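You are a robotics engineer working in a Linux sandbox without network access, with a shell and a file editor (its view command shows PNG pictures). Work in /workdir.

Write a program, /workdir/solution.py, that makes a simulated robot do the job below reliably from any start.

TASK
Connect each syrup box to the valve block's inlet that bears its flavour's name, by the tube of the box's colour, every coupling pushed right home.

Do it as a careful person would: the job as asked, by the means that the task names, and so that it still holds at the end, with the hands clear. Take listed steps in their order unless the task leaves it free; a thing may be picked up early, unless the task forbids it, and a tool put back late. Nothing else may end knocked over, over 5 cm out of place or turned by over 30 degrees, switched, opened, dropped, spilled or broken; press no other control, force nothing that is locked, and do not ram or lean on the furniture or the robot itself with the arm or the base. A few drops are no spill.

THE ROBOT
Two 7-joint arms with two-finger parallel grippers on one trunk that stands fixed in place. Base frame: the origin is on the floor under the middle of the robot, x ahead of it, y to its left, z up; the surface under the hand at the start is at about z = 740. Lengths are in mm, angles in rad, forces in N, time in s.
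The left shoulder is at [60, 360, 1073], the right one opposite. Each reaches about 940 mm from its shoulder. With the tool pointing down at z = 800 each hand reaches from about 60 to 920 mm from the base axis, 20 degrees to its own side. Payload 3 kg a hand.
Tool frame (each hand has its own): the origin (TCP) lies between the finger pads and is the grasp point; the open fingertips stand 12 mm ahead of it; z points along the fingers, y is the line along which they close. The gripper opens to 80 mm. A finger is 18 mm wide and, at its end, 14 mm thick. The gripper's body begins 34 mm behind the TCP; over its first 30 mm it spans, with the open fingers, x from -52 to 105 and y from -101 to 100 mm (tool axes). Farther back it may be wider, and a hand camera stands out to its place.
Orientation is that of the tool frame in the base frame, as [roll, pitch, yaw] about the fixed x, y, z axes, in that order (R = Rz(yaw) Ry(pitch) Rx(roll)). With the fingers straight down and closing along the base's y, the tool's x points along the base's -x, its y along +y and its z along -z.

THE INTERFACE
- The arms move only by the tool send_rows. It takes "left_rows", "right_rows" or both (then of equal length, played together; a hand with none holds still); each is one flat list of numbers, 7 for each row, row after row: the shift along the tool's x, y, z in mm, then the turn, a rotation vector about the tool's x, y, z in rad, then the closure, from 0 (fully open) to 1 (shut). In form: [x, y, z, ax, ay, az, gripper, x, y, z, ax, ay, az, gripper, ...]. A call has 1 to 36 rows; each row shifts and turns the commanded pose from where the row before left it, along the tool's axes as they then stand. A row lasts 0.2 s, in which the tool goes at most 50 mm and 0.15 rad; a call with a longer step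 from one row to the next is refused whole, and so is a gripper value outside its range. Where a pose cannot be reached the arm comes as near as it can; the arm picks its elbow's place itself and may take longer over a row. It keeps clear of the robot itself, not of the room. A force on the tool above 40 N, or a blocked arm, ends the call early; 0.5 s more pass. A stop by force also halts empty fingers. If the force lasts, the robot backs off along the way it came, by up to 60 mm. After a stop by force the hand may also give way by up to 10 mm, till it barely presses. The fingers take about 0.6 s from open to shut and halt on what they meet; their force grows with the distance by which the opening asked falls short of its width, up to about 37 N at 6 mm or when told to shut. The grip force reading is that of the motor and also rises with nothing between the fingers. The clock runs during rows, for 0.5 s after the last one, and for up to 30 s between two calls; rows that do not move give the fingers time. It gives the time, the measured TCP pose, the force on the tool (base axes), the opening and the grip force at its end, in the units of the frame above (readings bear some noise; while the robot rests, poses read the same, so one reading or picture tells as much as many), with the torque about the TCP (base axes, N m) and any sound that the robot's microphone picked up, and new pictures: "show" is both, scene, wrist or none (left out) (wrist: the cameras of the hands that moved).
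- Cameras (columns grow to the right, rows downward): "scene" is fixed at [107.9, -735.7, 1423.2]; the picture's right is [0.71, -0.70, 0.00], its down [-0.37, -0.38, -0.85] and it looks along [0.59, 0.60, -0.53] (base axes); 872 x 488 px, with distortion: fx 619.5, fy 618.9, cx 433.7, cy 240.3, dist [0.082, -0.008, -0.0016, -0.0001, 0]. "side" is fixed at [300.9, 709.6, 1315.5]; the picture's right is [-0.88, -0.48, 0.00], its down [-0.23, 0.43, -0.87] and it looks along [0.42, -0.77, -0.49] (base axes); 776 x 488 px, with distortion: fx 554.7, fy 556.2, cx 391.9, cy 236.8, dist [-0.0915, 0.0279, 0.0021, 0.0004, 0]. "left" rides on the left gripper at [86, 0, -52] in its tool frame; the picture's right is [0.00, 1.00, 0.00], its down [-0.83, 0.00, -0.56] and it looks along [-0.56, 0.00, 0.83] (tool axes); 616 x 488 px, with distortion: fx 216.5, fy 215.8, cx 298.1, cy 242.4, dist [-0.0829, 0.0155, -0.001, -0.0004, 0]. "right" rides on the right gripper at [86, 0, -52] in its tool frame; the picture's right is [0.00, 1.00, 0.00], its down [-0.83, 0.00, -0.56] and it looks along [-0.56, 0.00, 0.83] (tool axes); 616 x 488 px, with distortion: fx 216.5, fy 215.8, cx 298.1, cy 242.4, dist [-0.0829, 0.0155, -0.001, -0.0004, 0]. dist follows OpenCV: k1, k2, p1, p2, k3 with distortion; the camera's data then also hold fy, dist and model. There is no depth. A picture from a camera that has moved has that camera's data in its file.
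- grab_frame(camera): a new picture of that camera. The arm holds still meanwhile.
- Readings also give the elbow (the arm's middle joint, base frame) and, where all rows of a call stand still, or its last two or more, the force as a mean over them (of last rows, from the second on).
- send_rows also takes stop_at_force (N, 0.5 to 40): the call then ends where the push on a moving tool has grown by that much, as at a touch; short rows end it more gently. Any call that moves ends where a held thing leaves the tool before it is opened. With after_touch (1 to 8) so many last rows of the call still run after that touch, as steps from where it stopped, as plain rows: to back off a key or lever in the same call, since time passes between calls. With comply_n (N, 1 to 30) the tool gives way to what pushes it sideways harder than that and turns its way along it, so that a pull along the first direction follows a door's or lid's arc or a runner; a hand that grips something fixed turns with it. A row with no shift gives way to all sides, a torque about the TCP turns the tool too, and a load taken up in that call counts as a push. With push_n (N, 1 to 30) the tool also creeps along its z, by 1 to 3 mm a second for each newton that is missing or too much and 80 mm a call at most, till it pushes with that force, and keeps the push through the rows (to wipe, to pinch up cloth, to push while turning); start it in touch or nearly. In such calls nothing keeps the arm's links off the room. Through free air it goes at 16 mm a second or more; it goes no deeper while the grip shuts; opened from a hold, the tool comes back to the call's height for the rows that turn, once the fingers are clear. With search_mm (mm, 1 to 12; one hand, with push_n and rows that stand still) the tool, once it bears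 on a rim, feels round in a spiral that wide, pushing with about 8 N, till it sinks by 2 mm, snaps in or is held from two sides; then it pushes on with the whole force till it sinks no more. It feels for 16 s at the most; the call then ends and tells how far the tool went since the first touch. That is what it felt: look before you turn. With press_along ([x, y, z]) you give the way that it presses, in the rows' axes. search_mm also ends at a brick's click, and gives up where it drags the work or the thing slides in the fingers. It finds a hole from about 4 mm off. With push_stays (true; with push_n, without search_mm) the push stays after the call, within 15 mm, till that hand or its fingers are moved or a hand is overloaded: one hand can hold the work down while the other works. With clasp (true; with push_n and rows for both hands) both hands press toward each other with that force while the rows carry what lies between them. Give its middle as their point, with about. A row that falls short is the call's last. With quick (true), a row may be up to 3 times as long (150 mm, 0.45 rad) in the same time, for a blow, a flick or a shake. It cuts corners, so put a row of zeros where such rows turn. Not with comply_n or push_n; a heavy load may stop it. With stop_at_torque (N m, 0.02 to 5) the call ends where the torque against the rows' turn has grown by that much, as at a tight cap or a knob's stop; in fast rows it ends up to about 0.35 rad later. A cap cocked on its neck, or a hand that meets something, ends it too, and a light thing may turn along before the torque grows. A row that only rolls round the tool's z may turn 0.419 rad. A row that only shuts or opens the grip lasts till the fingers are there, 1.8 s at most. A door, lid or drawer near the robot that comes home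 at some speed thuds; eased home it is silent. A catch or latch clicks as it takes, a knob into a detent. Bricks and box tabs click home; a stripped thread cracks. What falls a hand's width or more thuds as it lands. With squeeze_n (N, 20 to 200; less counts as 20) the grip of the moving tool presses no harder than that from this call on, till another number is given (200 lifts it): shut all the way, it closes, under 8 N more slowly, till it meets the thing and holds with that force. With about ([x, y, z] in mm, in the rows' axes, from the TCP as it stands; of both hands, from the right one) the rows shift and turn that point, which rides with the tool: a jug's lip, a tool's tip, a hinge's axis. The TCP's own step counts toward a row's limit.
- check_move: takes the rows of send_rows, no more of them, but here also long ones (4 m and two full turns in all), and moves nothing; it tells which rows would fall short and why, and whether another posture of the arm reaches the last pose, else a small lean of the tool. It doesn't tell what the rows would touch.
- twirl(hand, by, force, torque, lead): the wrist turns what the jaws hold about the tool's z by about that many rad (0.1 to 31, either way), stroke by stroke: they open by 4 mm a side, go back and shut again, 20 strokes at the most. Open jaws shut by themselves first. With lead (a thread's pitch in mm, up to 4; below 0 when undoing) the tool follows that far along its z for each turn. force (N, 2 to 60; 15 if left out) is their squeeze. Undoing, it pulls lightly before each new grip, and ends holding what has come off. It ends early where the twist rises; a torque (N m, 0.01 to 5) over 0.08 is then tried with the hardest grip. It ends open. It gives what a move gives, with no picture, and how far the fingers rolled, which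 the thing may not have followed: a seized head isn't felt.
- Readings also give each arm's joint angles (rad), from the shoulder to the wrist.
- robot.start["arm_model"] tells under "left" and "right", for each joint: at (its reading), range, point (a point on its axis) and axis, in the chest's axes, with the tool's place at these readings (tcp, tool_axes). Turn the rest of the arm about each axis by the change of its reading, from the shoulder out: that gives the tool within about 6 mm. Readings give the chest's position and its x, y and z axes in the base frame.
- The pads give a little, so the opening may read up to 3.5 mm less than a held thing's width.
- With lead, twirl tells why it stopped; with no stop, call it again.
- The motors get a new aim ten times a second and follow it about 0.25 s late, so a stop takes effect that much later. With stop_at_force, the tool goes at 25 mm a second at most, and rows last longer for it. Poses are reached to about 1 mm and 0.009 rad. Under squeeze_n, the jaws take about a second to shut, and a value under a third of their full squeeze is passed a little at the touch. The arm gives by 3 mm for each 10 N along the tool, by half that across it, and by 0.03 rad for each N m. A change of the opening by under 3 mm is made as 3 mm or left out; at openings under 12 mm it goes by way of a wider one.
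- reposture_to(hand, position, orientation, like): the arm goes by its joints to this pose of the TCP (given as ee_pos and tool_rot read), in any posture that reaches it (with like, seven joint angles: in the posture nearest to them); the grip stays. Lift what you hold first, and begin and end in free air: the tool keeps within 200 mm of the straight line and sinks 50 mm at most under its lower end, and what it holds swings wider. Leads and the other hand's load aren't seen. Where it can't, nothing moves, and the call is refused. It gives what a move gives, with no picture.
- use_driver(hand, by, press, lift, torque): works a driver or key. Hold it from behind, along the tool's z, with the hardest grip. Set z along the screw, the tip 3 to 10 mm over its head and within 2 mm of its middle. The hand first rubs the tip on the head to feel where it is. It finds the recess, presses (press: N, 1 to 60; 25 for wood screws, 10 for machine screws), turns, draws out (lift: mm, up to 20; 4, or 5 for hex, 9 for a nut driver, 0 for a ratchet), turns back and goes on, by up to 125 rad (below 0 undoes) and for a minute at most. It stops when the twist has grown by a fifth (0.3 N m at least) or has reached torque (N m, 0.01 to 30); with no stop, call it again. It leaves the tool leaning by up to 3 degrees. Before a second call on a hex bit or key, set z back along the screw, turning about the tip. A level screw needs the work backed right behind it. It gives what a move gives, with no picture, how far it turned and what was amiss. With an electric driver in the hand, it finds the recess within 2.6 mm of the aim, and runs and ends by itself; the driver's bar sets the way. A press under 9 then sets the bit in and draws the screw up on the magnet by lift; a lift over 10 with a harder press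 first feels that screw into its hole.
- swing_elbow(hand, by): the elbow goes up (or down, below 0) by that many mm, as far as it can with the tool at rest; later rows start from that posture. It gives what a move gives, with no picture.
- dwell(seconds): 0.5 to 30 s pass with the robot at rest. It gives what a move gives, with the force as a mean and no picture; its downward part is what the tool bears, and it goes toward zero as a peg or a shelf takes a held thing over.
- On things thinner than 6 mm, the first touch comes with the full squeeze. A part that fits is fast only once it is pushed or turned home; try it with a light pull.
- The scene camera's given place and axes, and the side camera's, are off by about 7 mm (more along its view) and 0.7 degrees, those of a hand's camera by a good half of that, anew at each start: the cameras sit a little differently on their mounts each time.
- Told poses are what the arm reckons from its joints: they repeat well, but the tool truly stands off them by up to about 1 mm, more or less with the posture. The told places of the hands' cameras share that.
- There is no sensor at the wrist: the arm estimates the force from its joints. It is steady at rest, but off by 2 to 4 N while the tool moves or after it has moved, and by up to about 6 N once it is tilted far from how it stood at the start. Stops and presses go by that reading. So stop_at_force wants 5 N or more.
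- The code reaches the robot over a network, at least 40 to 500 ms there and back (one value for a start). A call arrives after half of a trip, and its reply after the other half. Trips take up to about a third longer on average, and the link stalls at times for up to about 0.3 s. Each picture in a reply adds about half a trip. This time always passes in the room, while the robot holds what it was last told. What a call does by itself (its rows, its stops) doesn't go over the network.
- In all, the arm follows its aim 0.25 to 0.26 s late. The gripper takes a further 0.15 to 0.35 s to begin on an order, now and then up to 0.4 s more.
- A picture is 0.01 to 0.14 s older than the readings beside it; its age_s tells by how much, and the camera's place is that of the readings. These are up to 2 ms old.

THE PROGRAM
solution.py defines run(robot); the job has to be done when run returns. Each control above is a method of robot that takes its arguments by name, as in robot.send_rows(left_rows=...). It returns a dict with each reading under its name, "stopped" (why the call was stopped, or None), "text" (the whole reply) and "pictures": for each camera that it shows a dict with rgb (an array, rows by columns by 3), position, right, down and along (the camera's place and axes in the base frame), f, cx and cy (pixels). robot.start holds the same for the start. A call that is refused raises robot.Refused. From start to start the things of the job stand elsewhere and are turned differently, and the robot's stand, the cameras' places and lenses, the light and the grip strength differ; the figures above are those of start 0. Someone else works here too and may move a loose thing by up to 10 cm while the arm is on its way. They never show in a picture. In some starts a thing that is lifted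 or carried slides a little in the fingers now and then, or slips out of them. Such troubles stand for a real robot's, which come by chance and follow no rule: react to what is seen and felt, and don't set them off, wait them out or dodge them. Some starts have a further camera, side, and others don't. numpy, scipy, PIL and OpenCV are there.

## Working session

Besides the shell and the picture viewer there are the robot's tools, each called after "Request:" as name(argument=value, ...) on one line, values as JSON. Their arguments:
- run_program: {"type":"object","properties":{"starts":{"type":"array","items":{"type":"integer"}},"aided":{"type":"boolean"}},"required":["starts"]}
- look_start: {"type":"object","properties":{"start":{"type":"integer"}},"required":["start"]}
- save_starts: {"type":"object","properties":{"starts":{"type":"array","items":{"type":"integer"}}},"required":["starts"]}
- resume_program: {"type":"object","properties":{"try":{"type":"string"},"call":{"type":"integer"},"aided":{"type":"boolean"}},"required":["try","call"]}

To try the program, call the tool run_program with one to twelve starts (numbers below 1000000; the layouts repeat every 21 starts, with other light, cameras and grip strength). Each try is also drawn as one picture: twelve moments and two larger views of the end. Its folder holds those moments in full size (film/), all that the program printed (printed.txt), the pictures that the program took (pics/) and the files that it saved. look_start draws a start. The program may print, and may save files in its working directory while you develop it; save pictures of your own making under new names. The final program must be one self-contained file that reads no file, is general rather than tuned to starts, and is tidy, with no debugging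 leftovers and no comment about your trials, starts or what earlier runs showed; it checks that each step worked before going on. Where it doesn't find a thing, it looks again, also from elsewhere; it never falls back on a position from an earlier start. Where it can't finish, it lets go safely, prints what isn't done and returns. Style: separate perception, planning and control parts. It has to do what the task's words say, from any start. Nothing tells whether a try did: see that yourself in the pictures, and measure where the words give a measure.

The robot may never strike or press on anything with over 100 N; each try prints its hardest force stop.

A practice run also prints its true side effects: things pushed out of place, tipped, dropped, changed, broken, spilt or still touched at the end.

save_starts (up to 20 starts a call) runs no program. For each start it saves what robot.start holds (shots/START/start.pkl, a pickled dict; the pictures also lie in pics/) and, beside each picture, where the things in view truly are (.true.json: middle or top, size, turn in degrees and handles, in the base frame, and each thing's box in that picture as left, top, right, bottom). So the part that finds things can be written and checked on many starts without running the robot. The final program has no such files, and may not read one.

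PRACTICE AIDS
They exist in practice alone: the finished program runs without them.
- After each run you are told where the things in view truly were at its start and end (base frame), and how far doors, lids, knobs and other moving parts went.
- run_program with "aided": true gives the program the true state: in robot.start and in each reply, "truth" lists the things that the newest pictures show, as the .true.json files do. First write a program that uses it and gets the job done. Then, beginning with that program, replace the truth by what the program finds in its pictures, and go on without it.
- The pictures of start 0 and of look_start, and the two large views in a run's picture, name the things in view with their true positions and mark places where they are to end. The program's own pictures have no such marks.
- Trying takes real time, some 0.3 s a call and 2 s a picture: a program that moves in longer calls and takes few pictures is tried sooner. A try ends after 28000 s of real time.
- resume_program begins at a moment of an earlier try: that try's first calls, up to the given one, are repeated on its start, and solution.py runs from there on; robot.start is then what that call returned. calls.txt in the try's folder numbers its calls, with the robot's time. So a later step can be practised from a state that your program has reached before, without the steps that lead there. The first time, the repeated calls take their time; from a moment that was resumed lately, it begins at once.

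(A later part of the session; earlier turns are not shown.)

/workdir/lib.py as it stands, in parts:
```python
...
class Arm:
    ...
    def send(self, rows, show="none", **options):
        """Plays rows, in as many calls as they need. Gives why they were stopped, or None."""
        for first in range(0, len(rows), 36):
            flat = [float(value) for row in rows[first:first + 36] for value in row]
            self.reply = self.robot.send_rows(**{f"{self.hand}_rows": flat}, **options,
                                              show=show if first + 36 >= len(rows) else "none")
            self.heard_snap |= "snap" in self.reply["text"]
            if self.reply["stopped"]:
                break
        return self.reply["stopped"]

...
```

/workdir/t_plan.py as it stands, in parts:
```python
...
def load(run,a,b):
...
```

View /workdir/view/a.jpg

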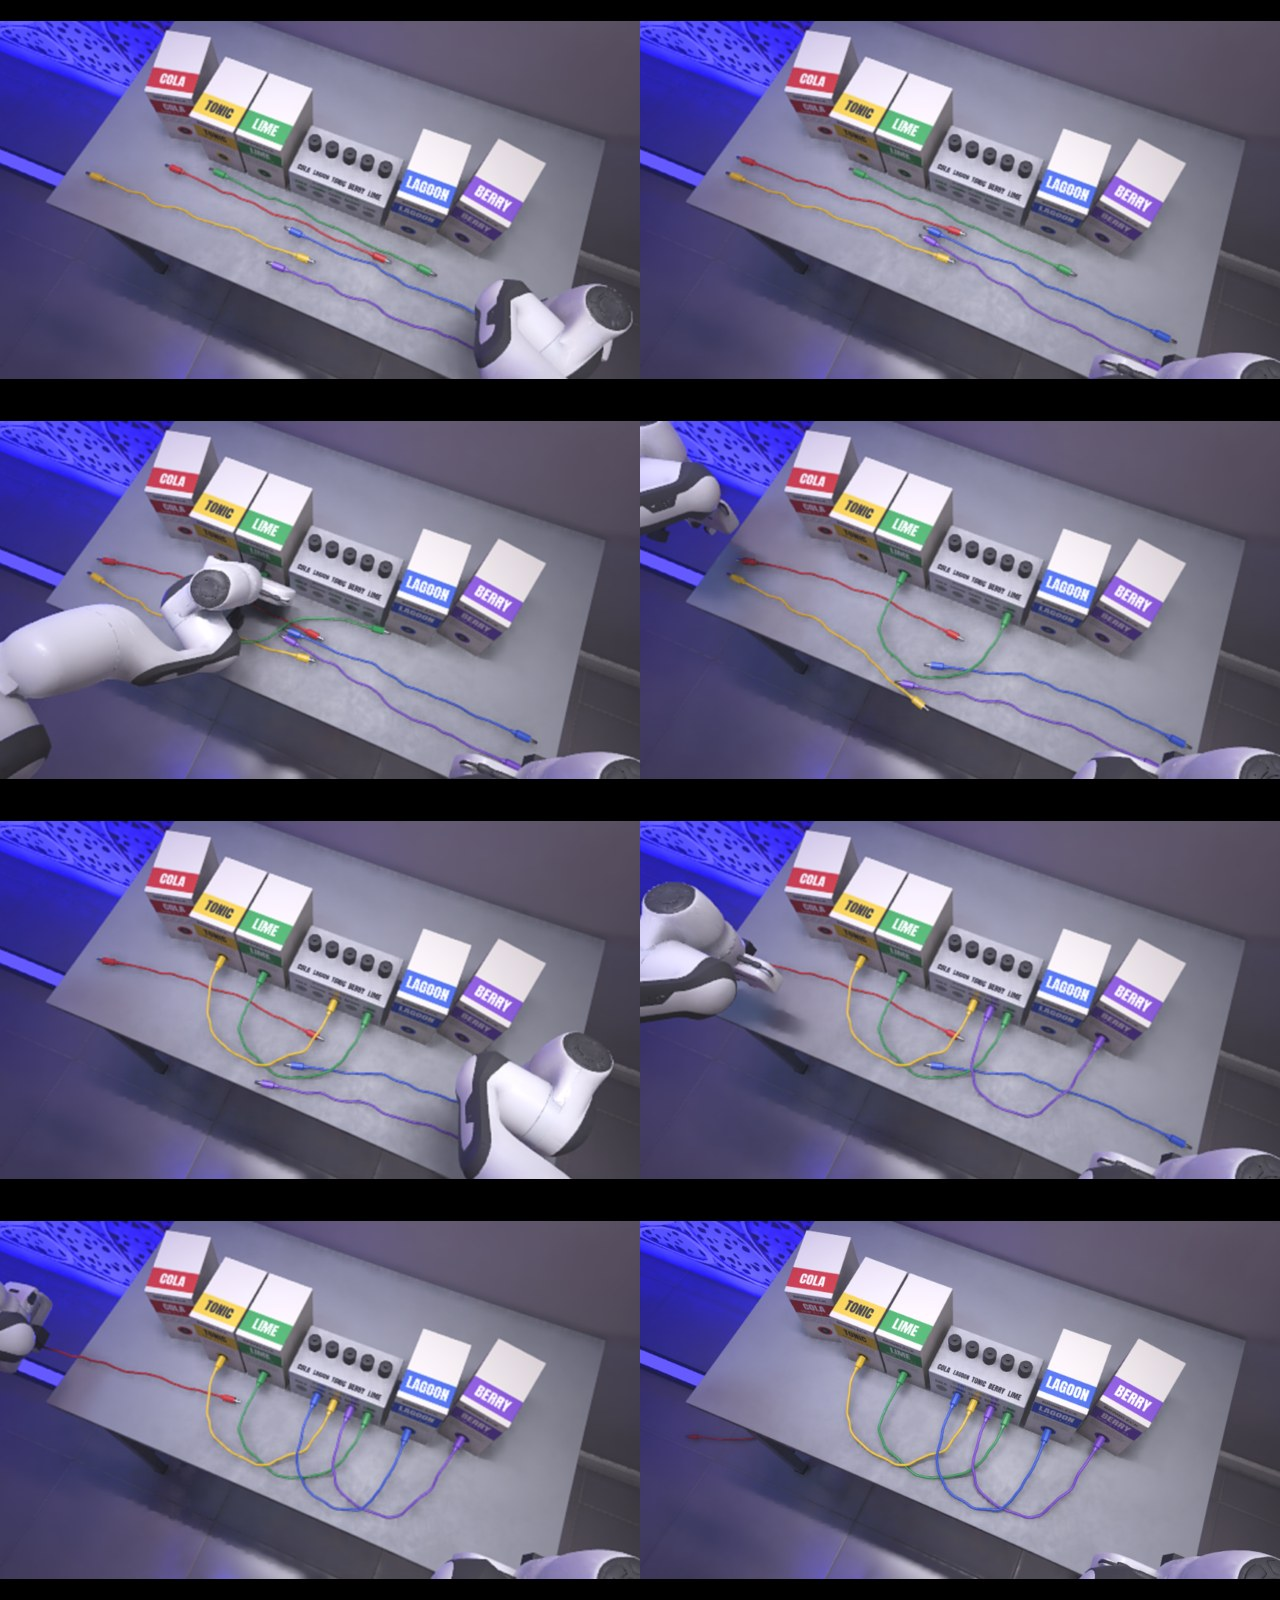

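```bash
cd /workdir; cat src/j_hands.py src/i_eyes.py
```

```text
# ---------------------------------------------------------------------------------------------
# Control: handling couplings
# ---------------------------------------------------------------------------------------------

GIVE = 0.28     # how far the arm yields, in mm for each N
TWIST = rad(2.2) * np.array([1, 1, -1, -1, -1, -1, 1, 1])


class Fitter(Crew):
    def spy(self, *args):  #D
        pass  #D
  #D
    def take(self, arm, pose, grip):
        """Goes down to a pose and shuts the fingers. Tells whether they hold a thing of the expected width."""
        arm.closure = 1 - grip.opening / 80
        above = shifted(pose, 22 * UP)
        arm.travel(self.way_to(arm, above, 0.0 if np.linalg.norm(arm.pose[0] - pose[0]) < 80 else 95.0), 30.0, rest=1)
        arm.settle(above, 0.8)
        arm.move([shifted(pose, -grip.press * UP)], 4.0, stop_at_force=12.0, rest=1)
        miss = (arm.pose[0] - pose[0]).round(1), arm.force  #D
        shut = arm.pose[0][2] < pose[0][2] + 2.8 and not arm.set_opening(0.0, squeeze_n=grip.squeeze)
        print("   grip", *miss, arm.width)  #D
        if not (shut and grip.widths[0] < arm.width < grip.widths[1]):
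            self.let_go(arm, grip.opening)
            return False
        arm.grip, arm.way_down = grip, [pose]
        return True

    def take_to_plug(self, arm, coupling):
        if not self.take(arm, plug_grasp(coupling), BY_SIDES):
            return False
        arm.tip = (coupling.at(BODY / 2 + NOSE) - arm.pose[0]) @ arm.pose[1] * [1, 0, 1]
        return True

    def last_look(self, arm, sight, pose, grip):
        """The coupling as measured with one more look from just above a pose."""
        arm.closure = 1 - grip.opening / 80
        view = self.look(arm, shifted(pose, 65 * UP))
        coupling = fit_coupling(sight.views + [view], sight.coupling)
        alone = coupling and fit_coupling([view, view], coupling)
        if not alone or alone.misfit > 0.25 or np.linalg.norm(coupling.centre - sight.coupling.centre) > 5:
            raise Mishap("the coupling is no longer where it was")
        return rested(self.scene, coupling)

    def let_go(self, arm, opening, retreat=30 * UP):
        arm.grip = None
        arm.set_opening(opening)
        arm.move([shifted(arm.pose, retreat)], 8.0, stop_at_force=12.0)

    def lower(self, arm, pose, height=90.0):
        """Carries what is held over the other tubes to a place on the table. Tells if it got down there."""
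        for point in self.way_to(arm, raised(pose, self.scene.table_z + height), height):
            arm.draw(point)
        arm.move([shifted(pose, 0.5 * UP)], 5.0, stop_at_force=8.0)
        arm.check_hold()
        return arm.pose[0][2] < pose[0][2] + 3

    def take_by_ends(self, arm, sight, place):
        """Takes a coupling by its end faces. Gives the pose that lays it at a place; None if it is not held."""
        for turn, tilt, reach in end_grasps(self.scene, sight.coupling)[:12]:
            pose = end_grasp(sight.coupling, turn, tilt, reach)
            goal = end_grasp(place, np.sign(turn) * np.pi / 2, min(tilt, rad(15)), reach)
            if turn * place.heading < 0 and arm.reaches(self.way_to(arm, pose) + [goal]):
                print(f"  moving it to {place.centre[:2].round()} by {np.degrees([turn, tilt]).round()}")  #D
                coupling = self.last_look(arm, sight, pose, BY_ENDS)
                return goal if self.take(arm, end_grasp(coupling, turn, tilt, reach), BY_ENDS) else None
        return None

    def take_by_tube(self, arm, sight, place, tried):
        """Takes a coupling's tube. Gives the pose that brings it to a place or, with none, a little way ahead."""
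        for spot, turn, tilt in tube_grasps(self.scene, sight, tried)[:12]:
            if place:
                behind = np.linalg.norm(sight.coupling.centre - spot.centre)
                target = Coupling(spot.colour, place.at(-behind), place.heading)
            else:
                run = free_run(self.scene, sight, spot)
                target = Coupling(spot.colour, spot.at(run), spot.heading)
                if run < 40:
                    continue
            pose, goal = tube_grasp(spot, turn, tilt), tube_grasp(target, turn, tilt)
            goal = shifted(goal, 3 * UP - max(8 - self.scene.room(goal), 0) * level(0.0))
            if arm.reaches(self.way_to(arm, pose) + [goal]):
                print(f"  hauling it to {target.centre[:2].round()} from {spot.centre.round(1)} {np.degrees([spot.heading, turn, tilt]).round()} {bool(place)}")  #D
                tried.append(spot.centre)
                return goal if self.take(arm, pose, BY_TUBE) else None
        return None

    def hold(self, arm, end):
        """Holds a tube's end where it lies, if the fingers can get at it."""
        sight = self.inspect(arm, end)
        print("  holding", sight and sight.coupling.colour)  #D
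        if sight and not pinned(self.scene, sight) and not self.take_by_ends(arm, sight, sight.coupling):
            self.take_by_tube(arm, sight, sight.coupling, [])

    def slide_out(self, arm, sight, tried):
        """Pushes a coupling out from under a loop by the tube behind it."""
        goal = self.take_by_tube(arm, sight, None, tried)
        if goal:
            arm.ease(shifted(arm.pose, 4 * UP))
            arm.ease(goal)
            self.let_go(arm, BY_TUBE.opening)

    def relocate(self, arm, sight, stretch, tried):
        """Moves a coupling to a free place in a stretch, and gives that place; None if it could not be taken."""
        start = sight.coupling.centre
        if stretch.near - stretch.side * start[1] > 120:
            ahead = np.array([self.scene.face_x - 130, stretch.side * stretch.near, self.scene.table_z])
            sight.views += [self.look_on(arm, pose) for pose in close_looks(self.scene, ahead)[::-2 * stretch.side]]
        place, tight = next(free_places(self.scene, sight, stretch, tried), (None, False))
        if place is None:
            raise Mishap("there is no place to lay the coupling")
        goal = self.take_by_ends(arm, sight, place) or self.take_by_tube(arm, sight, place, tried)
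        if goal is None:
            return None
        shift, by_ends = np.abs(place.centre - start), arm.grip is BY_ENDS
        in_lane = by_ends and shift[0] < 0.25 * shift[1] and not self.scene.looped
        if self.lower(arm, goal, 50.0 if in_lane else 90.0) and tight and by_ends:
            for aside in (35, -35, 0):
                arm.ease(shifted(goal, aside * across(place.heading) + UP))
        self.let_go(arm, arm.grip.opening)
        tried.append(place.centre)
        return place

    def fetch(self, arm, tube, end, stretch, take=True):
        """Brings a loose end into a stretch and, with take, grasps it there to plug it."""
        tried, fumbled, tube.stuck = [], False, None
        for attempt in range(8):
            sight = self.inspect(arm, end)
            if sight is None:
                break
            end = tube.note(end, sight.coupling)
            trouble = "the fingers missed it" if fumbled else hindrance(self.scene, sight, fussy=attempt < 2)
            print(f"  coupling {tube.colour} at {end.centre.round(1)}, heading {np.degrees(end.heading):.0f} pitch {np.degrees(end.pitch):.0f}: {trouble}")  #D
            if take and stretch.holds(end) and not trouble and arm.reaches(self.way_to(arm, plug_grasp(end))):
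                end = tube.note(end, self.last_look(arm, sight, plug_grasp(end), BY_SIDES))
                if self.take_to_plug(arm, end):
                    return
                fumbled = True
            elif pinned(self.scene, sight):
                self.slide_out(arm, sight, tried)
            elif place := self.relocate(arm, sight, stretch, tried):
                end, fumbled = tube.note(end, place), False
                if not take:
                    return
        tube.stuck = end.centre
        raise Mishap("the coupling could not be freed" if sight else "the coupling was not seen where it was expected")

    def lay_over(self, arm, side, port):
        """Draws the held tube from under the loops, turns it about in the air, and lays it over them toward a port."""
        lift, turn, arc = laying_ways(self.scene, side, arm.pose[0], port)
        for goal in lift:
            for pose in self.way_to(arm, goal, 0.0):
                arm.draw(pose)
        arm.travel(turn + arc[:1], 15.0, 0.06, rest=8)
        self.spy(arm)  #D
        arm.travel(arc[1:], 16.0)
        self.spy(arm)  #D
        arm.way_down = arc[::-1] + arc[1:] + [resting_pose(self.scene, arc[-1][0][1] - side * 10, -side, 45.0)]

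    def locate(self, arm, port):
        """Measures a port again, from where the held tube does not hide it."""
        axes = tool_axes(port.heading, PLUG_TILT)
        nearer = np.sign((arm.pose[0] - port.centre) @ across(port.heading)) or arm.side
        views = []
        for offset in np.array([80, 125, 45, -80]) * nearer:
            place = port.centre - 95 * port.way_in + offset * across(port.heading) + 70 * UP
            pose = backed_off(self.scene, (place, axes))
            if arm.side * pose[0][1] > -165:
                views.append(arm.look(self.way_to(arm, pose, 120.0), 25.0))
                places = [at_height(*pair, port.centre) for pair in sightings(views, port)]
                print(f"  port off by {[(place - port.centre).round(1) for place in places]}")  #D
                if places and np.linalg.norm(np.mean(places, axis=0) - port.centre) < 3.5:
                    return
                if len(places) > 1:
                    port.centre = np.mean(places, axis=0)
                    return
        raise Mishap("the port is not where it was")

    def push_home(self, arm, port, axes, search):
        """Feels the held coupling into a port and pushes. Tells whether it snapped in; if not, it is drawn back."""
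        def pose(depth):
            return plug_pose(port, arm.tip, axes, depth)

        def depth():
            return float((arm.pose[0] - pose(0)[0]) @ port.way_in)

        def press(push, twist=()):
            """Steers the force toward a straight push; twisting to and fro takes the friction out of it."""
            to_tool = arm.pose[1].T
            rows = [[*to_tool @ (GIVE * (arm.force - unloaded + push * port.way_in)), 0, 0, 0, 1.0]]
            rows += [[0, 0, 0, *to_tool @ (angle * port.way_in), 1.0] for angle in twist]
            arm.send(rows + arm.still(2), about=arm.tip.tolist())
            arm.check_hold()
            log.append(f"{depth():.1f}/{(arm.force - unloaded) @ port.way_in:.0f}{'!' * ('snap' in arm.reply['text'])}")  #D

        far = np.linalg.norm(arm.pose[0] - pose(-50)[0]) > 60
        arm.travel(self.way_to(arm, shifted(pose(-50), 25 * UP), 120.0 * far) + [pose(-30)], 20.0, 0.08, rest=1)
        unloaded, arm.heard_snap = arm.force, False
        if not arm.move([pose(-8)], 5.0, stop_at_force=10.0, rest=1):
            arm.settle(pose(-8))
            unloaded = arm.force
        arm.send(arm.still(3), push_n=8.0, search_mm=search, press_along=(axes.T @ port.way_in).tolist())
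        log = [f"found {depth():.1f} off {(arm.pose[0] - pose(depth())[0]).round(1)}"]  #D
        sag = pose(0)[0][2] - arm.pose[0][2]
        if depth() > 2 and abs(sag) > 2.5 and not arm.heard_snap:
            arm.move([shifted(arm.pose, sag * UP)], 1.5, stop_at_force=15.0, rest=1)
        for _ in range(3):
            if 2 < depth() < 9 and not arm.heard_snap:
                press(9.0, TWIST)
        found = depth()
        for push in (13, 15, 16, 17, 18, 19, 20, 21, 22):
            if push < 12 + found and depth() < min(found + 8, NOSE + 7) and not arm.heard_snap:
                press(push, TWIST)
        if arm.heard_snap:
            press(10.0)
            press(0.0)
        else:
            arm.travel([shifted(arm.pose, -(depth() + 30) * port.way_in)], 4.0)
        print('   ', *log, arm.heard_snap)  #D
        return arm.heard_snap

    def plug(self, arm, port):
        for search in (6.0, 11.0):
            if port.on_box or search > 6:
                self.locate(arm, port)
            axes = next((axes for axes in plug_axes(self.scene, port, arm.tip)[:8]
                         if arm.reaches([plug_pose(port, arm.tip, axes, depth) for depth in (-30, NOSE + 12)])), None)
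            if axes is None:
                raise Mishap("the port is out of reach")
            if self.push_home(arm, port, axes, search):
                port.plugged = True
                return self.let_go(arm, BY_SIDES.opening, -50 * axes[:, 2])
        raise Mishap("the coupling did not snap into the port")

    def unplug(self, arm, tube, port):
        if not self.take_to_plug(arm, Coupling(tube.colour, port.centre - BODY / 2 * port.way_in, port.heading)):
            raise Mishap("the plugged coupling could not be grasped")
        port.plugged = False
        arm.way_down = [resting_pose(self.scene, tube.side * self.scene.brink(tube.side), tube.side)]
        arm.travel([shifted(arm.pose, -45 * port.way_in)], 4.0)

    def stand_down(self, arm):
        """Puts down what a hand holds, opens it, and takes it up out of the tubes."""
        try:
            if arm.grip and not arm.is_at(arm.way_down[-1], 8.0, 0.1):
                *way, place = arm.way_down
                if way:
                    arm.travel(self.way_to(arm, way[0], 120.0) + way[1:], 16.0)
                self.lower(arm, place, 110.0)
        except Mishap as mishap:
            print(f"While putting a tube down: {mishap}.")
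            if arm.grip:
                arm.ease((np.array([*arm.pose[0][:2], self.scene.table_z + 50]), arm.pose[1]))
        if arm.grip or arm.pose[0][2] < self.scene.table_z + 90:
            self.let_go(arm, arm.grip.opening if arm.grip else max(arm.width, BY_SIDES.opening), 70 * UP)

# ---------------------------------------------------------------------------------------------
# Control: moving about and looking
# ---------------------------------------------------------------------------------------------

class Crew:
    """Both arms, and what they have seen. One arm works at a time while the other is parked."""

    def __init__(self, robot):
        self.robot, self.mounts = robot, {}
        self.arms = {side: Arm(robot, hand, self.mounts) for hand, side in SIDE.items()}
        self.scene = None

    def way_to(self, arm, pose, height=95.0):
        return route(self.scene, arm.pose, pose, height) if self.scene else [raised(arm.pose, pose[0][2]), pose]

    def park(self, arm):
        if not arm.is_at(parking_pose(arm.side), 15.0, 0.1):
            arm.travel(self.way_to(arm, parking_pose(arm.side), 230.0), 48.0, 0.14)
        if arm.twist > 0.45:
            arm.straighten()

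    def call_on(self, side):
        self.park(self.arms[-side])
        return self.arms[side]

    def look(self, arm, pose):
        return tint(arm.look(self.way_to(arm, pose)), self.scene.palette, self.scene.table_z)

    def look_on(self, arm, pose):
        return self.look(arm, backed_off(self.scene, within_reach(arm.side, pose)))

    def survey(self):
        """Finds the boxes, the inlets and which belongs to which, and calibrates the hands' cameras."""
        port_z, views = ROUGH_TABLE_Z + PORT_HEIGHT, []
        self.mounts.update((hand, np.zeros(6)) for hand in SIDE)
        for side in (-1, 1):
            arm = self.call_on(side)
            views += [arm.look([pose]) for pose in first_looks(side)]
        for offset in ((0, 0, 0), (-25, 30, 15), (-50, -30, -10)):
            ports = find_ports(views, port_z)
            for side in (1, -1):
                arm = self.call_on(side)
                poses = survey_looks(ports, side) if ports else first_looks(side)
                views += [arm.look([shifted(pose, offset)]) for pose in poses]
            self.scene = read_scene(views, port_z, self.mounts)
            if self.scene:
                return
        raise Mishap("the boxes and their inlets were not made out")

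    def scan(self):
        """Looks the whole table over: how the tubes lie, and whether a box has been moved."""
        views = []
        for side in sorted(self.arms, key=lambda side: self.arms[side].is_at(parking_pose(side), 15.0, 0.1)):
            arm = self.call_on(side)
            if arm.twist > 0.7:
                self.park(arm)
            views += [self.look_on(arm, pose) for pose in table_looks(self.scene, side)]
        note_courses(self.scene, views)
        note_ends(self.scene, views)
        print("scan", *(f"{t.colour}{'~' * (t.course is not None)}{[o.colour for o in t.covers] or ''}:" + "/".join("%d,%d" % tuple(e.centre[:2]) for e in t.ends) for t in self.scene.tubes if t.open_ports))  #D
        for tube in self.scene.tubes:
            if not tube.box.plugged and has_moved(views, tube.box):
                arm = self.call_on(tube.side)
                if not place_box(self.scene, [self.look_on(arm, pose) for pose in box_looks(tube.box.centre)], tube):
                    print(f"The port of box {tube.colour + 1} from the left is not in sight.")
                print("   box looked for", tube.colour, tube.box)  #D

    def inspect(self, arm, end):
        """A close look at the coupling that was at or near a place; None if there is none."""
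        if arm.twist > 0.7:
            self.park(arm)
        for _ in range(2):
            poses = close_looks(self.scene, end.centre)
            poses = poses if arm.pose[0][1] > end.centre[1] else poses[::-1]
            views = [self.look_on(arm, pose) for pose in poses]
            span = end.centre[1] + np.array([-230, 230])
            found = loose_couplings(self.scene, views, end.colour, span)
            if not found:
                return None
            coupling = min(found, key=lambda other: np.linalg.norm(other.centre - end.centre))
            if abs(coupling.centre[1] - end.centre[1]) < 70:
                break
            end = coupling
        grid = self.scene.plan_grid(span, 8.0)
        others = [other for colour in range(len(self.scene.palette))
                  for other in spot_couplings(views, colour, grid, self.scene.clearance(grid) > 0)
                  if np.linalg.norm(other.centre - coupling.centre) > 12 or colour != coupling.colour]
        return Sight(coupling, views, others)
```

```bash
cd /workdir; cat src/g_grasps.py; awk '$2>1240 && $2<1700' runs/036_start118/calls.txt | tr '\n' ';' | sed 's/send_rows/sr/g; s/ s / /g'; cat pic.py
```

```text
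# ---------------------------------------------------------------------------------------------
# Planning: how to get at a coupling
# ---------------------------------------------------------------------------------------------

PLUG_TILT = rad(30)
GRIP_BACK, GRIP_OVER = 14.0, 8.5    # the TCP behind the middle of the held body, and over its axis


@dataclass(frozen=True)
class Grip:
    opening: float
    widths: tuple       # between which the opening lies with the right thing held
    squeeze: float
    press: float        # how much deeper than planned the fingers try to go


BY_SIDES = Grip(25.0, (13.0, 17.0), 200.0, 0.0)
BY_ENDS = Grip(42.0, (26.0, 39.0), 20.0, 2.0)
BY_TUBE = Grip(17.0, (1.5, 14.0), 20.0, 1.0)


@dataclass
class Stretch:
    """Where along the row a loose coupling should lie, measured outward on one side."""
    side: int
    least: float         # from here outward it may stay
    near: float          # between near and far it is laid when it has to be moved
    far: float
    lanes: tuple = None  # if given, it is only to lie out of the way, between these two x

    def holds(self, coupling):
        return self.side * coupling.centre[1] > self.least


@dataclass
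class Sight:
    """A coupling from close by, with what lies round it."""
    coupling: Coupling
    views: list
    others: list

    def crowded(self, scene, points, strict=False):
        colours = [colour for colour in range(len(scene.palette)) if colour != self.coupling.colour]
        return occupied(self.views, points, colours, strict)

    def overhung(self, scene, points):
        """Whether a tube that is plugged in passes over points on the table."""
        colours = [tube.colour for tube in scene.looped if tube.colour != self.coupling.colour]
        column = points + np.arange(0.0, 56.0, 4.0)[:, None, None] * UP
        return bool(colours) and occupied(self.views, column, colours, strict=True).sum() > 5

    def gap_to_couplings(self, points):
        """How far points are, seen from above, from the sides of the other couplings."""
        axes = np.array([other.at(np.arange(-19.0, 30.0, 6.0)) for other in self.others]).reshape(-1, 3)
        return np.linalg.norm(points[..., None, :2] - axes[:, :2], axis=-1).min(-1, initial=1e3) - BODY_RADIUS


def plug_grasp(coupling):
    """The grasp by the body's sides from which a coupling can be pushed home."""
    axes = tool_axes(coupling.heading, PLUG_TILT + coupling.pitch)
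    return coupling.at(-GRIP_BACK) + GRIP_OVER * np.cross(coupling.axis, across(coupling.heading)), axes


def end_grasp(coupling, turn, tilt=0.0, reach=0.0):
    """A grasp by the body's two end faces, the fingertips lying over the nose and the relief.

    It needs no room beside the coupling. The hand's heading is the coupling's plus turn, about a
    right angle. With reach, the middle of the fingertips stays that far short of the coupling.
    """
    axes = Rotation.from_rotvec(-coupling.pitch * across(coupling.heading)).as_matrix()
    axes = axes @ tool_axes(coupling.heading + turn, tilt)
    return coupling.centre + axes @ np.array([reach, 0.0, -17.0]), axes


def end_grasps(scene, coupling):
    """The end grasps that have room, as (turn, tilt, reach), the plainest first."""
    rated = []
    for square, skew, (tilt, reach) in product((-90, 90), (0, -7, 7, -14, 14, -21, 21),
                                               ((0, 0), (10, 0), (20, 0), (26, 3), (30, 5), (33, 7))):
        grasp = rad(square + skew), rad(tilt), float(reach)
        heading = abs(wrap(coupling.heading + grasp[0]))
        if (heading < rad(115) and reach + BODY / 2 * abs(np.sin(rad(skew))) < 9
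                and scene.room(end_grasp(coupling, *grasp)) > (2.0 if reach else 5.0)):
            rated.append((2.5 * abs(skew) + tilt + 3 * reach + 12 * heading, grasp))
    return [grasp for _, grasp in sorted(rated)]


def footprint(coupling, ahead, aside, height=0.0, step=2.5):
    """Points round a coupling: a span along it, a span to its left, a height over its axis."""
    local = block_of_points(ahead, aside, (height, height), step)[::2]
    return coupling.centre + local @ np.array([level(coupling.heading), across(coupling.heading), UP])


def under_fingers(coupling, height=0.0):
    reach = BY_SIDES.opening / 2 + 13
    return np.concatenate([footprint(coupling, (-24, 8), aside, height) for aside in ((-reach, -9), (9, reach))])


def under_camera(coupling, height=0.0):
    return footprint(coupling, (-135, -90), (-32, 32), height, 4.0)


def pinned(scene, sight):
    """Whether a coupling lies under a plugged tube, so that to lift it would be to pull at that tube."""
    return sight.overhung(scene, footprint(sight.coupling, (-38, 38), (-10, 10)))


def hindrance(scene, sight, fussy):
    """What keeps the hand from grasping a coupling to plug it; None if nothing does."""
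    def aloft(zone, heights):
        return any(sight.crowded(scene, zone(coupling, height), strict=True).sum() > 5 for height in heights)

    coupling = sight.coupling
    if coupling.pitch > rad(3):
        return "its nose points up"
    if scene.room(plug_grasp(coupling)) < 3:
        return "it is too near the row"
    if (sight.crowded(scene, under_fingers(coupling, -4.5)).sum() > 3 or aloft(under_fingers, (6, 14, 24))
            or sight.gap_to_couplings(under_fingers(coupling)).min() < 0 or pinned(scene, sight)):
        return "there is no room for the fingers"
    if fussy and aloft(under_camera, (20, 28, 36)):
        return "there is no room for the camera"
    return None


def entanglement(scene, tube, centre):
    """How much a tube would lie on or against other loose ones, with one end carried to a place."""
    if tube.course is None:
        return 0.0
    tail = tube.course[np.abs(np.linalg.norm(tube.course - centre, axis=1) - END_TO_END).argmin()]
    lie, cost = np.linspace(centre, tail, 55), 0.0
    for other in scene.loose:
        if other is not tube:
            apart = lie[:, 0] - other.lane(lie[:, 1], np.nan)
            cost += np.nansum(np.maximum(20 - np.abs(apart), 0)) / 4
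            cost += (120 if other.side == tube.side else 40) * ((apart > 0).any() and (apart < 0).any())
            cost += sum(20 + 130 * (other.stuck is not None) for end in other.ends
                        if np.linalg.norm(lie - end.centre, axis=1).min() < 24)
    return cost


def free_places(scene, sight, stretch, tried):
    """Where in a stretch to lay a coupling so that it can be grasped to plug, the best first.

    With each place comes whether tubes next to it have to be pushed aside.
    """
    start, side = sight.coupling, stretch.side
    nose = side if side * np.sin(start.heading) > -0.5 else -side
    middle = side * np.clip(side * start.centre[1], stretch.near, stretch.far)
    grid = scene.plan_grid((middle - 300, middle + 300), TUBE_RADIUS, 3.0)
    aloft = np.any([sight.crowded(scene, grid + height * UP, strict=True) for height in range(18, 54, 6)], axis=0)
    to_tubes, to_loops = (3.0 * ndimage.distance_transform_edt(~taken) if taken.any() else np.full(taken.shape, 1e3)
                          for taken in (sight.crowded(scene, grid), aloft))
    to_couplings = sight.gap_to_couplings(grid)

    def gap(distances, points):
        index = np.clip(np.rint((points[:, :2] - grid[0, 0, :2]) / 3).astype(int), 0, np.array(distances.shape) - 1)
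        return distances[index[:, 0], index[:, 1]].min()

    rated, (front, back) = [], stretch.lanes or (0.0, np.inf)
    for centre in grid[::2, ::5].reshape(-1, 3) + (8.0 - TUBE_RADIUS) * UP:
        shift, inside = centre - start.centre, scene.inside_edges(centre)
        if (inside < 50 or not front < centre[0] < min(back, scene.face_x - 60)
                or not stretch.near < side * centre[1] < stretch.far):
            continue
        slant = np.clip(shift[0] / 700, -0.15, 0.15)
        place = Coupling(start.colour, centre, nose * (np.pi / 2 - slant))
        body, fingers = footprint(place, (-22, 28), (-8, 8), step=4), footprint(place, (-26, 14), (-28, 28), step=4)
        camera, spare = under_camera(place), np.inf if stretch.lanes else gap(to_tubes, fingers)
        trail = centre - np.outer(np.arange(0.0, max(np.linalg.norm(shift) - 40, 1), 3.0), unit(shift + 1e-6))
        cost = (0.5 * abs(shift[0]) + max(0.6 * nose * shift[1], -1.2 * nose * shift[1]) + 1.5 * max(85 - inside, 0)
                + 2 * max(12 - spare, 0) + (spare < 6) * (15 + 6 * max(88 - inside, 0))
                + 25 * max(7 - gap(to_tubes, body), 0) + 60 * (gap(to_tubes, trail) < 2)
                + entanglement(scene, scene.tubes[start.colour], centre)
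                + 80 * sum(np.linalg.norm(centre - earlier) < 35 for earlier in tried))
        if not stretch.lanes:
            cost += (1.5 * max(6 - gap(to_couplings, fingers), 0) + 15 * (gap(to_couplings, camera) < 0)
                     + 100 * (gap(to_loops, fingers) < 6) + 100 * (gap(to_loops, camera) < 6))
        rated.append((cost, len(rated), place, spare < 6))
    return ((place, tight) for _, _, place, tight in sorted(rated)
            if (stretch.lanes or scene.room(plug_grasp(place)) > 9)
            and scene.room(end_grasp(place, -nose * np.pi / 2)) > 9)


def resting_pose(scene, y, nose, height=8.0):
    """The pose for laying down a coupling held to be plugged, with its tube straight along the row."""
    y = np.clip(y, scene.edges[-1] + 70, scene.edges[1] - 70)
    place = Coupling(0, np.array([scene.face_x - 120, y, scene.table_z + height]), nose * np.pi / 2)
    return backed_off(scene, plug_grasp(place))


def tube_grasp(spot, turn, tilt):
    """A grasp across the tube at a spot on it, with the fingertips just past its underside."""
    axes = tool_axes(spot.heading + turn, tilt)
    return spot.centre - 2.5 * UP - axes @ np.array([9.0 * np.sign(tilt), 0.0, 12.0]), axes


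def tube_grasps(scene, sight, avoid):
    """Ways to take a coupling's tube, as (spot, turn, tilt), the nearest to the coupling first."""
    coupling, rated = sight.coupling, []
    grid = scene.plan_grid(coupling.centre[1] + np.array([-240, 240]), TUBE_RADIUS)
    for spot in tube_spots(sight.views, coupling.colour, grid):
        away = np.linalg.norm(coupling.centre - spot.centre)
        if (away < 42 or scene.inside_edges(spot.centre) < 5
                or sight.overhung(scene, footprint(spot, (-18, 18), (-23, 23), step=4))):
            continue
        if (coupling.centre - spot.centre) @ spot.axis < 0:
            spot.heading = wrap(spot.heading + np.pi)
        beside = np.concatenate([footprint(spot, (-10, 10), aside) for aside in ((-23, -5), (5, 23))])
        for turn, tilt in product((0.0, np.pi), rad([0, 14, 26])):
            heading = abs(wrap(spot.heading + turn))
            if heading < rad(125) and scene.room(tube_grasp(spot, turn, tilt)) > 4:
                cost = (away + 15 * heading + 40 * tilt + 60 * (sight.crowded(scene, beside, strict=True).sum() > 2)
                        + 150 * (sight.gap_to_couplings(beside).min() < 0)
                        + 150 * sum(np.linalg.norm(spot.centre - earlier) < 25 for earlier in avoid))
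                rated.append((cost, len(rated), spot, turn, tilt))
    return [grasp[2:] for grasp in sorted(rated)]


def free_run(scene, sight, spot):
    """How far fingers that hold a tube at a spot can push it ahead before they meet a plugged tube."""
    for ahead in range(20, 130, 10):
        if sight.overhung(scene, footprint(spot, (ahead, ahead + 10), (-20, 20))):
            break
    return ahead - 15.0


# How far from where it hung a tube's held end has to be at each height, so that the other end is dragged, never pushed.
TAUT_ARC = (115, 555), (175, 530), (270, 498), (332, 468), (388, 428), (440, 378), (494, 308), (540, 228), (570, 135)


def easy_reach(out):
    """How far ahead a wrist that is so far out is best held high up: neither over the shoulder nor at arm's length."""
    return SHOULDER[0] + np.sqrt(max(607.0 ** 2 - (out - SHOULDER[1]) ** 2, 0.0))


def laying_ways(scene, side, start, port):
    """The three ways by which a tube, held at its outer end, is laid over the loops with that end toward a port.

    The first draws it out along its lane and up till it hangs free, the second turns it about, and the third
    sets its other end down and lays it taut. The wrist and the hanging end are about equally far behind the fingers.
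    """
    def pose(x, out, height, heading):
        place = np.array([x, side * out, scene.table_z + height])
        return backed_off(scene, (place, tool_axes(side * heading, PLUG_TILT)))

    behind, foot = WRIST_BACK * np.sin(PLUG_TILT), min(side * port.centre[1] + 555, scene.brink(side) - 35)
    turn = [pose(easy_reach(foot) + behind * np.cos(heading), foot + behind * np.sin(heading), 600, heading)
            for heading in rad(np.arange(90, -91, -30))]
    out = max(side * start[1], stretch_beyond(scene, side, scene.looped, 100, 200).near)
    lift = [pose(max(start[0], scene.edges[0] + 70), out, height, np.pi / 2) for height in (110, 260)]
    arc = [(max(foot - short, side * port.centre[1] - 15), height) for short, height in TAUT_ARC]
    arc = [pose(max(scene.face_x - 145, easy_reach(out + behind)), out, height, -np.pi / 2) for out, height in arc]
    return lift + turn[:1], turn[1:], arc


def plug_pose(port, tip, axes, depth):
    """The tool's pose that has the held coupling's tip at a depth in a port."""
    return port.centre + depth * port.way_in - axes @ tip, axes


def plug_axes(scene, port, tip):
    """The tool's axes for plugging a port, rolled about the coupling so that the hand has room; the best first."""
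    rated = []
    for roll in range(-42, 43, 6):
        axes = Rotation.from_rotvec(rad(roll) * port.way_in).as_matrix() @ tool_axes(port.heading, PLUG_TILT)
        points = plug_pose(port, tip, axes, NOSE)[0] + HAND @ axes.T
        room = min(scene.clearance(points).min(), points[:, 2].min() - scene.table_z)
        rated.append((abs(roll) + 8 * max(4 - room, 0), roll, axes))
    print("   rolls", [(round(cost), roll) for cost, roll, _ in sorted(rated)[:3]])  #D
    return [axes for _, _, axes in sorted(rated)]
508 1242.5 sr;509 1244.3 sr;510 1246.9 sr;511 1248.7 sr;512 1250.7 sr;513 1255.1 sr;514 1257.6 reposture_to;515 1259.9 sr;516 1261.7 sr;517 1263.7 sr;518 1265.5 sr;519 1267.4 sr;520 1291.8 sr;521 1294.2 sr;522 1295.8 sr;523 1297.5 sr;524 1302.8 check_move;525 1306.4 sr;526 1308.2 sr;527 1309.2 sr;528 1310.2 sr;529 1311.3 sr;530 1313.3 sr;531 1314.6 sr;532 1315.8 sr;533 1319.0 sr;534 1325.8 sr;535 1340.8 sr;536 1341.9 sr;537 1342.8 sr;538 1350.6 sr;539 1357.5 sr;540 1365.3 sr;541 1368.0 sr;542 1368.2 check_move;543 1373.8 sr;544 1375.7 sr;545 1376.7 sr;546 1377.8 sr;547 1378.8 sr;548 1383.5 sr;549 1386.3 sr;550 1389.2 sr;551 1392.0 sr;552 1393.3 sr;553 1394.5 sr;554 1395.8 sr;555 1398.4 sr;556 1401.9 sr;557 1406.2 reposture_to;558 1408.6 sr;559 1410.2 sr;560 1411.8 sr;561 1417.2 check_move;562 1420.5 sr;563 1422.2 sr;564 1423.2 sr;565 1424.3 sr;566 1425.3 sr;567 1427.4 sr;568 1428.8 sr;569 1430.0 sr;570 1433.6 sr;571 1433.9 check_move;572 1436.5 sr;573 1438.4 sr;574 1439.4 sr;575 1440.5 sr;576 1441.5 sr;577 1445.7 sr;578 1448.5 sr;579 1451.4 sr;580 1454.2 sr;581 1455.5 sr;582 1456.7 sr;583 1458.0 sr;584 1460.6 sr;585 1463.2 sr;586 1465.0 sr;587 1466.8 sr;588 1468.6 sr;589 1470.5 sr;590 1474.2 sr;591 1476.6 sr;592 1478.4 sr;593 1480.4 sr;594 1482.4 sr;595 1484.4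 sr;596 1517.3 sr;597 1519.7 sr;598 1522.0 sr;599 1528.4 check_move;600 1532.0 sr;601 1534.1 sr;602 1535.7 sr;603 1536.6 sr;604 1539.5 sr;605 1540.7 sr;606 1542.6 sr;607 1545.6 sr;608 1547.3 sr;609 1548.9 sr;610 1555.2 check_move;611 1558.8 sr;612 1559.9 sr;613 1561.9 sr;614 1564.0 sr;615 1565.3 sr;616 1568.6 sr;617 1569.7 sr;618 1571.5 sr;619 1574.8 sr;620 1576.5 sr;621 1578.1 sr;622 1584.4 check_move;623 1588.1 sr;624 1589.1 sr;625 1591.2 sr;626 1593.0 sr;627 1593.9 sr;628 1598.7 sr;629 1599.8 sr;630 1601.6 sr;631 1605.1 sr;632 1606.8 sr;633 1608.4 sr;634 1613.1 sr;635 1614.9 sr;636 1616.7 sr;637 1618.5 sr;638 1620.3 sr;639 1624.7 sr;640 1626.9 sr;641 1628.7 sr;642 1630.7 sr;643 1632.7 sr;644 1634.5 sr;645 1669.0 sr;646 1671.0 sr;647 1672.8 sr;648 1674.8 sr;649 1676.7 sr;650 1680.4 sr;651 1683.4 sr;652 1685.3 sr;653 1687.1 sr;654 1688.9 sr;655 1690.8 sr;# pic.py RUN call_from call_to [n] [scale]: pictures taken between those calls
import glob,os,sys,json,re
from sheet import sheet
D='runs/'+sys.argv[1]; a,b=int(sys.argv[2]),int(sys.argv[3]); n=int(sys.argv[4]) if len(sys.argv)>4 else 6; sc=float(sys.argv[5]) if len(sys.argv)>5 else 0.7
num=lambda f:int(os.path.basename(f).split('_')[0])
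fs=sorted(glob.glob(D+'/pics/*.png'),key=num)
idx={}
if os.path.exists(D+'/shots.txt'):
    cs=[int(l) for l in open(D+'/shots.txt')]
    own=[f for f in fs if num(f)>0][-len(cs):]
    idx={f:c for f,c in zip(own,cs)}
else: idx={f:num(f) for f in fs}
sel=[f for f in fs if a<=idx.get(f,-1)<=b]
print([idx[f] for f in sel])
if len(sel)>n: sel=[sel[round(i*(len(sel)-1)/(n-1))] for i in range(n)]
sheet(sel,'view/a.jpg',3,sc,[f'{idx[f]} '+os.path.basename(f) for f in sel])
```

```bash
cd /workdir; ls runs/036_start118/pics | sort -n | tail -130 | grep png | tr '\n' ' '; python3 - <<'E'
import json,glob,os,numpy as np
fs=sorted(glob.glob('runs/036_start118/pics/*.json'),key=lambda f:int(os.path.basename(f).split('_')[0]))
for f in fs[-95:-40]:
    d=json.load(open(f))
    print(os.path.basename(f),np.round(d['position']),np.round(d['along'],2))
E
```

```text
681_left.png 682_left.png 693_left.png 694_left.png 695_left.png 696_left.png 697_left.png 698_left.png 699_left.png 700_left.png 702_right.png 703_right.png 704_right.png 705_right.png 706_right.png 707_right.png 708_right.png 709_right.png 710_right.png 711_right.png 713_left.png 715_left.png 716_left.png 717_left.png 718_left.png 719_left.png 720_left.png 721_left.png 722_left.png 723_left.png 725_right.png 726_right.png 727_right.png 728_right.png 729_right.png 730_right.png 732_right.png 733_right.png 734_right.png 735_right.png 737_left.png 738_left.png 739_left.png 740_left.png 741_left.png 742_left.png 743_left.png 744_left.png 745_left.png 746_left.png 748_right.png 749_right.png 750_right.png 751_right.png 752_right.png 753_right.png 755_right.png 756_right.png 757_right.png 758_right.png 760_left.png 761_left.png 762_left.png 763_left.png 764_left.png 573_left.json [525. 349. 949.] [ 0.55  0.   -0.83]
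575_left.json [624. 230. 951.] [ 0.41  0.   -0.91]
576_left.json [524. 110. 949.] [ 0.54 -0.   -0.84]
577_left.json [624.  -9. 950.] [ 0.41  0.01 -0.91]
579_right.json [ 642. -544.  934.] [ 0.41  0.01 -0.91]
580_right.json [ 549. -610.  906.] [ 0.69  0.   -0.72]
581_right.json [ 644. -673.  934.] [ 0.41  0.   -0.91]
583_right.json [ 695. -495.  822.] [-0.07 -0.9  -0.43]
617_right.json [ 633. -423.  934.] [ 0.41  0.   -0.91]
618_right.json [ 538. -488.  905.] [ 0.63 -0.   -0.77]
619_right.json [ 634. -552.  935.] [ 0.41 -0.   -0.91]
622_right.json [ 605. -370.  820.] [ 0.27 -0.87 -0.4 ]
630_right.json [ 600. -360.  864.] [ 0.9  -0.   -0.43]
645_right.json [ 621. -590.  950.] [ 0.41 -0.   -0.91]
646_right.json [ 523. -440.  949.] [ 0.54  0.   -0.84]
647_right.json [ 624. -290.  949.] [ 0.41  0.   -0.91]
648_right.json [ 523. -140.  948.] [ 0.55  0.   -0.84]
649_right.json [622.   9. 949.] [ 0.41  0.   -0.91]
651_left.json [624. 470. 949.] [ 0.41  0.   -0.91]
652_left.json [526. 350. 952.] [ 0.54  0.   -0.84]
653_left.json [624. 230. 950.] [ 0.41  0.   -0.91]
654_left.json [524. 110. 950.] [ 0.54 -0.   -0.84]
655_left.json [624.  -9. 950.] [ 0.41  0.   -0.91]
656_left.json [644. 393. 935.] [ 0.41  0.   -0.91]
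658_left.json [550. 458. 905.] [ 0.7   0.   -0.71]
659_left.json [643. 524. 935.] [ 0.41  0.   -0.91]
668_left.json [646. 521. 935.] [ 0.41  0.   -0.91]
669_left.json [549. 458. 905.] [ 0.7   0.   -0.71]
670_left.json [645. 391. 935.] [ 0.41  0.   -0.91]
680_left.json [644. 576. 936.] [ 0.41  0.01 -0.91]
681_left.json [550. 512. 905.] [ 0.67  0.   -0.74]
682_left.json [644. 446. 935.] [ 0.41 -0.   -0.91]
693_left.json [646. 642. 935.] [ 0.41 -0.   -0.91]
694_left.json [549. 576. 906.] [ 0.62  0.   -0.79]
695_left.json [645. 511. 935.] [ 0.41 -0.   -0.91]
696_left.json [624. 470. 950.] [ 0.41  0.   -0.91]
697_left.json [525. 350. 950.] [ 0.54  0.01 -0.84]
698_left.json [624. 230. 950.] [ 0.41  0.   -0.91]
699_left.json [524. 110. 950.] [ 0.55  0.   -0.84]
700_left.json [624.  -9. 950.] [ 0.41 -0.   -0.91]
702_right.json [ 622. -591.  949.] [ 0.41 -0.   -0.91]
703_right.json [ 523. -440.  949.] [ 0.55  0.   -0.84]
704_right.json [ 625. -290.  949.] [ 0.41 -0.   -0.91]
705_right.json [ 524. -139.  950.] [ 0.54 -0.   -0.84]
706_right.json [623.  10. 950.] [ 0.41  0.   -0.91]
707_right.json [ 624. -589.  950.] [ 0.41  0.   -0.91]
708_right.json [ 524. -441.  949.] [ 0.54 -0.   -0.84]
709_right.json [ 623. -290.  950.] [ 0.41 -0.   -0.91]
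710_right.json [ 524. -141.  949.] [ 0.55  0.01 -0.84]
711_right.json [623.  10. 949.] [ 0.41 -0.   -0.91]
713_left.json [624. 470. 950.] [ 0.41  0.   -0.91]
715_left.json [524. 350. 950.] [ 0.54 -0.   -0.84]
716_left.json [624. 230. 950.] [ 0.41  0.01 -0.91]
717_left.json [525. 110. 950.] [ 0.54  0.   -0.84]
718_left.json [624.  -9. 950.] [ 0.41  0.   -0.91]
```

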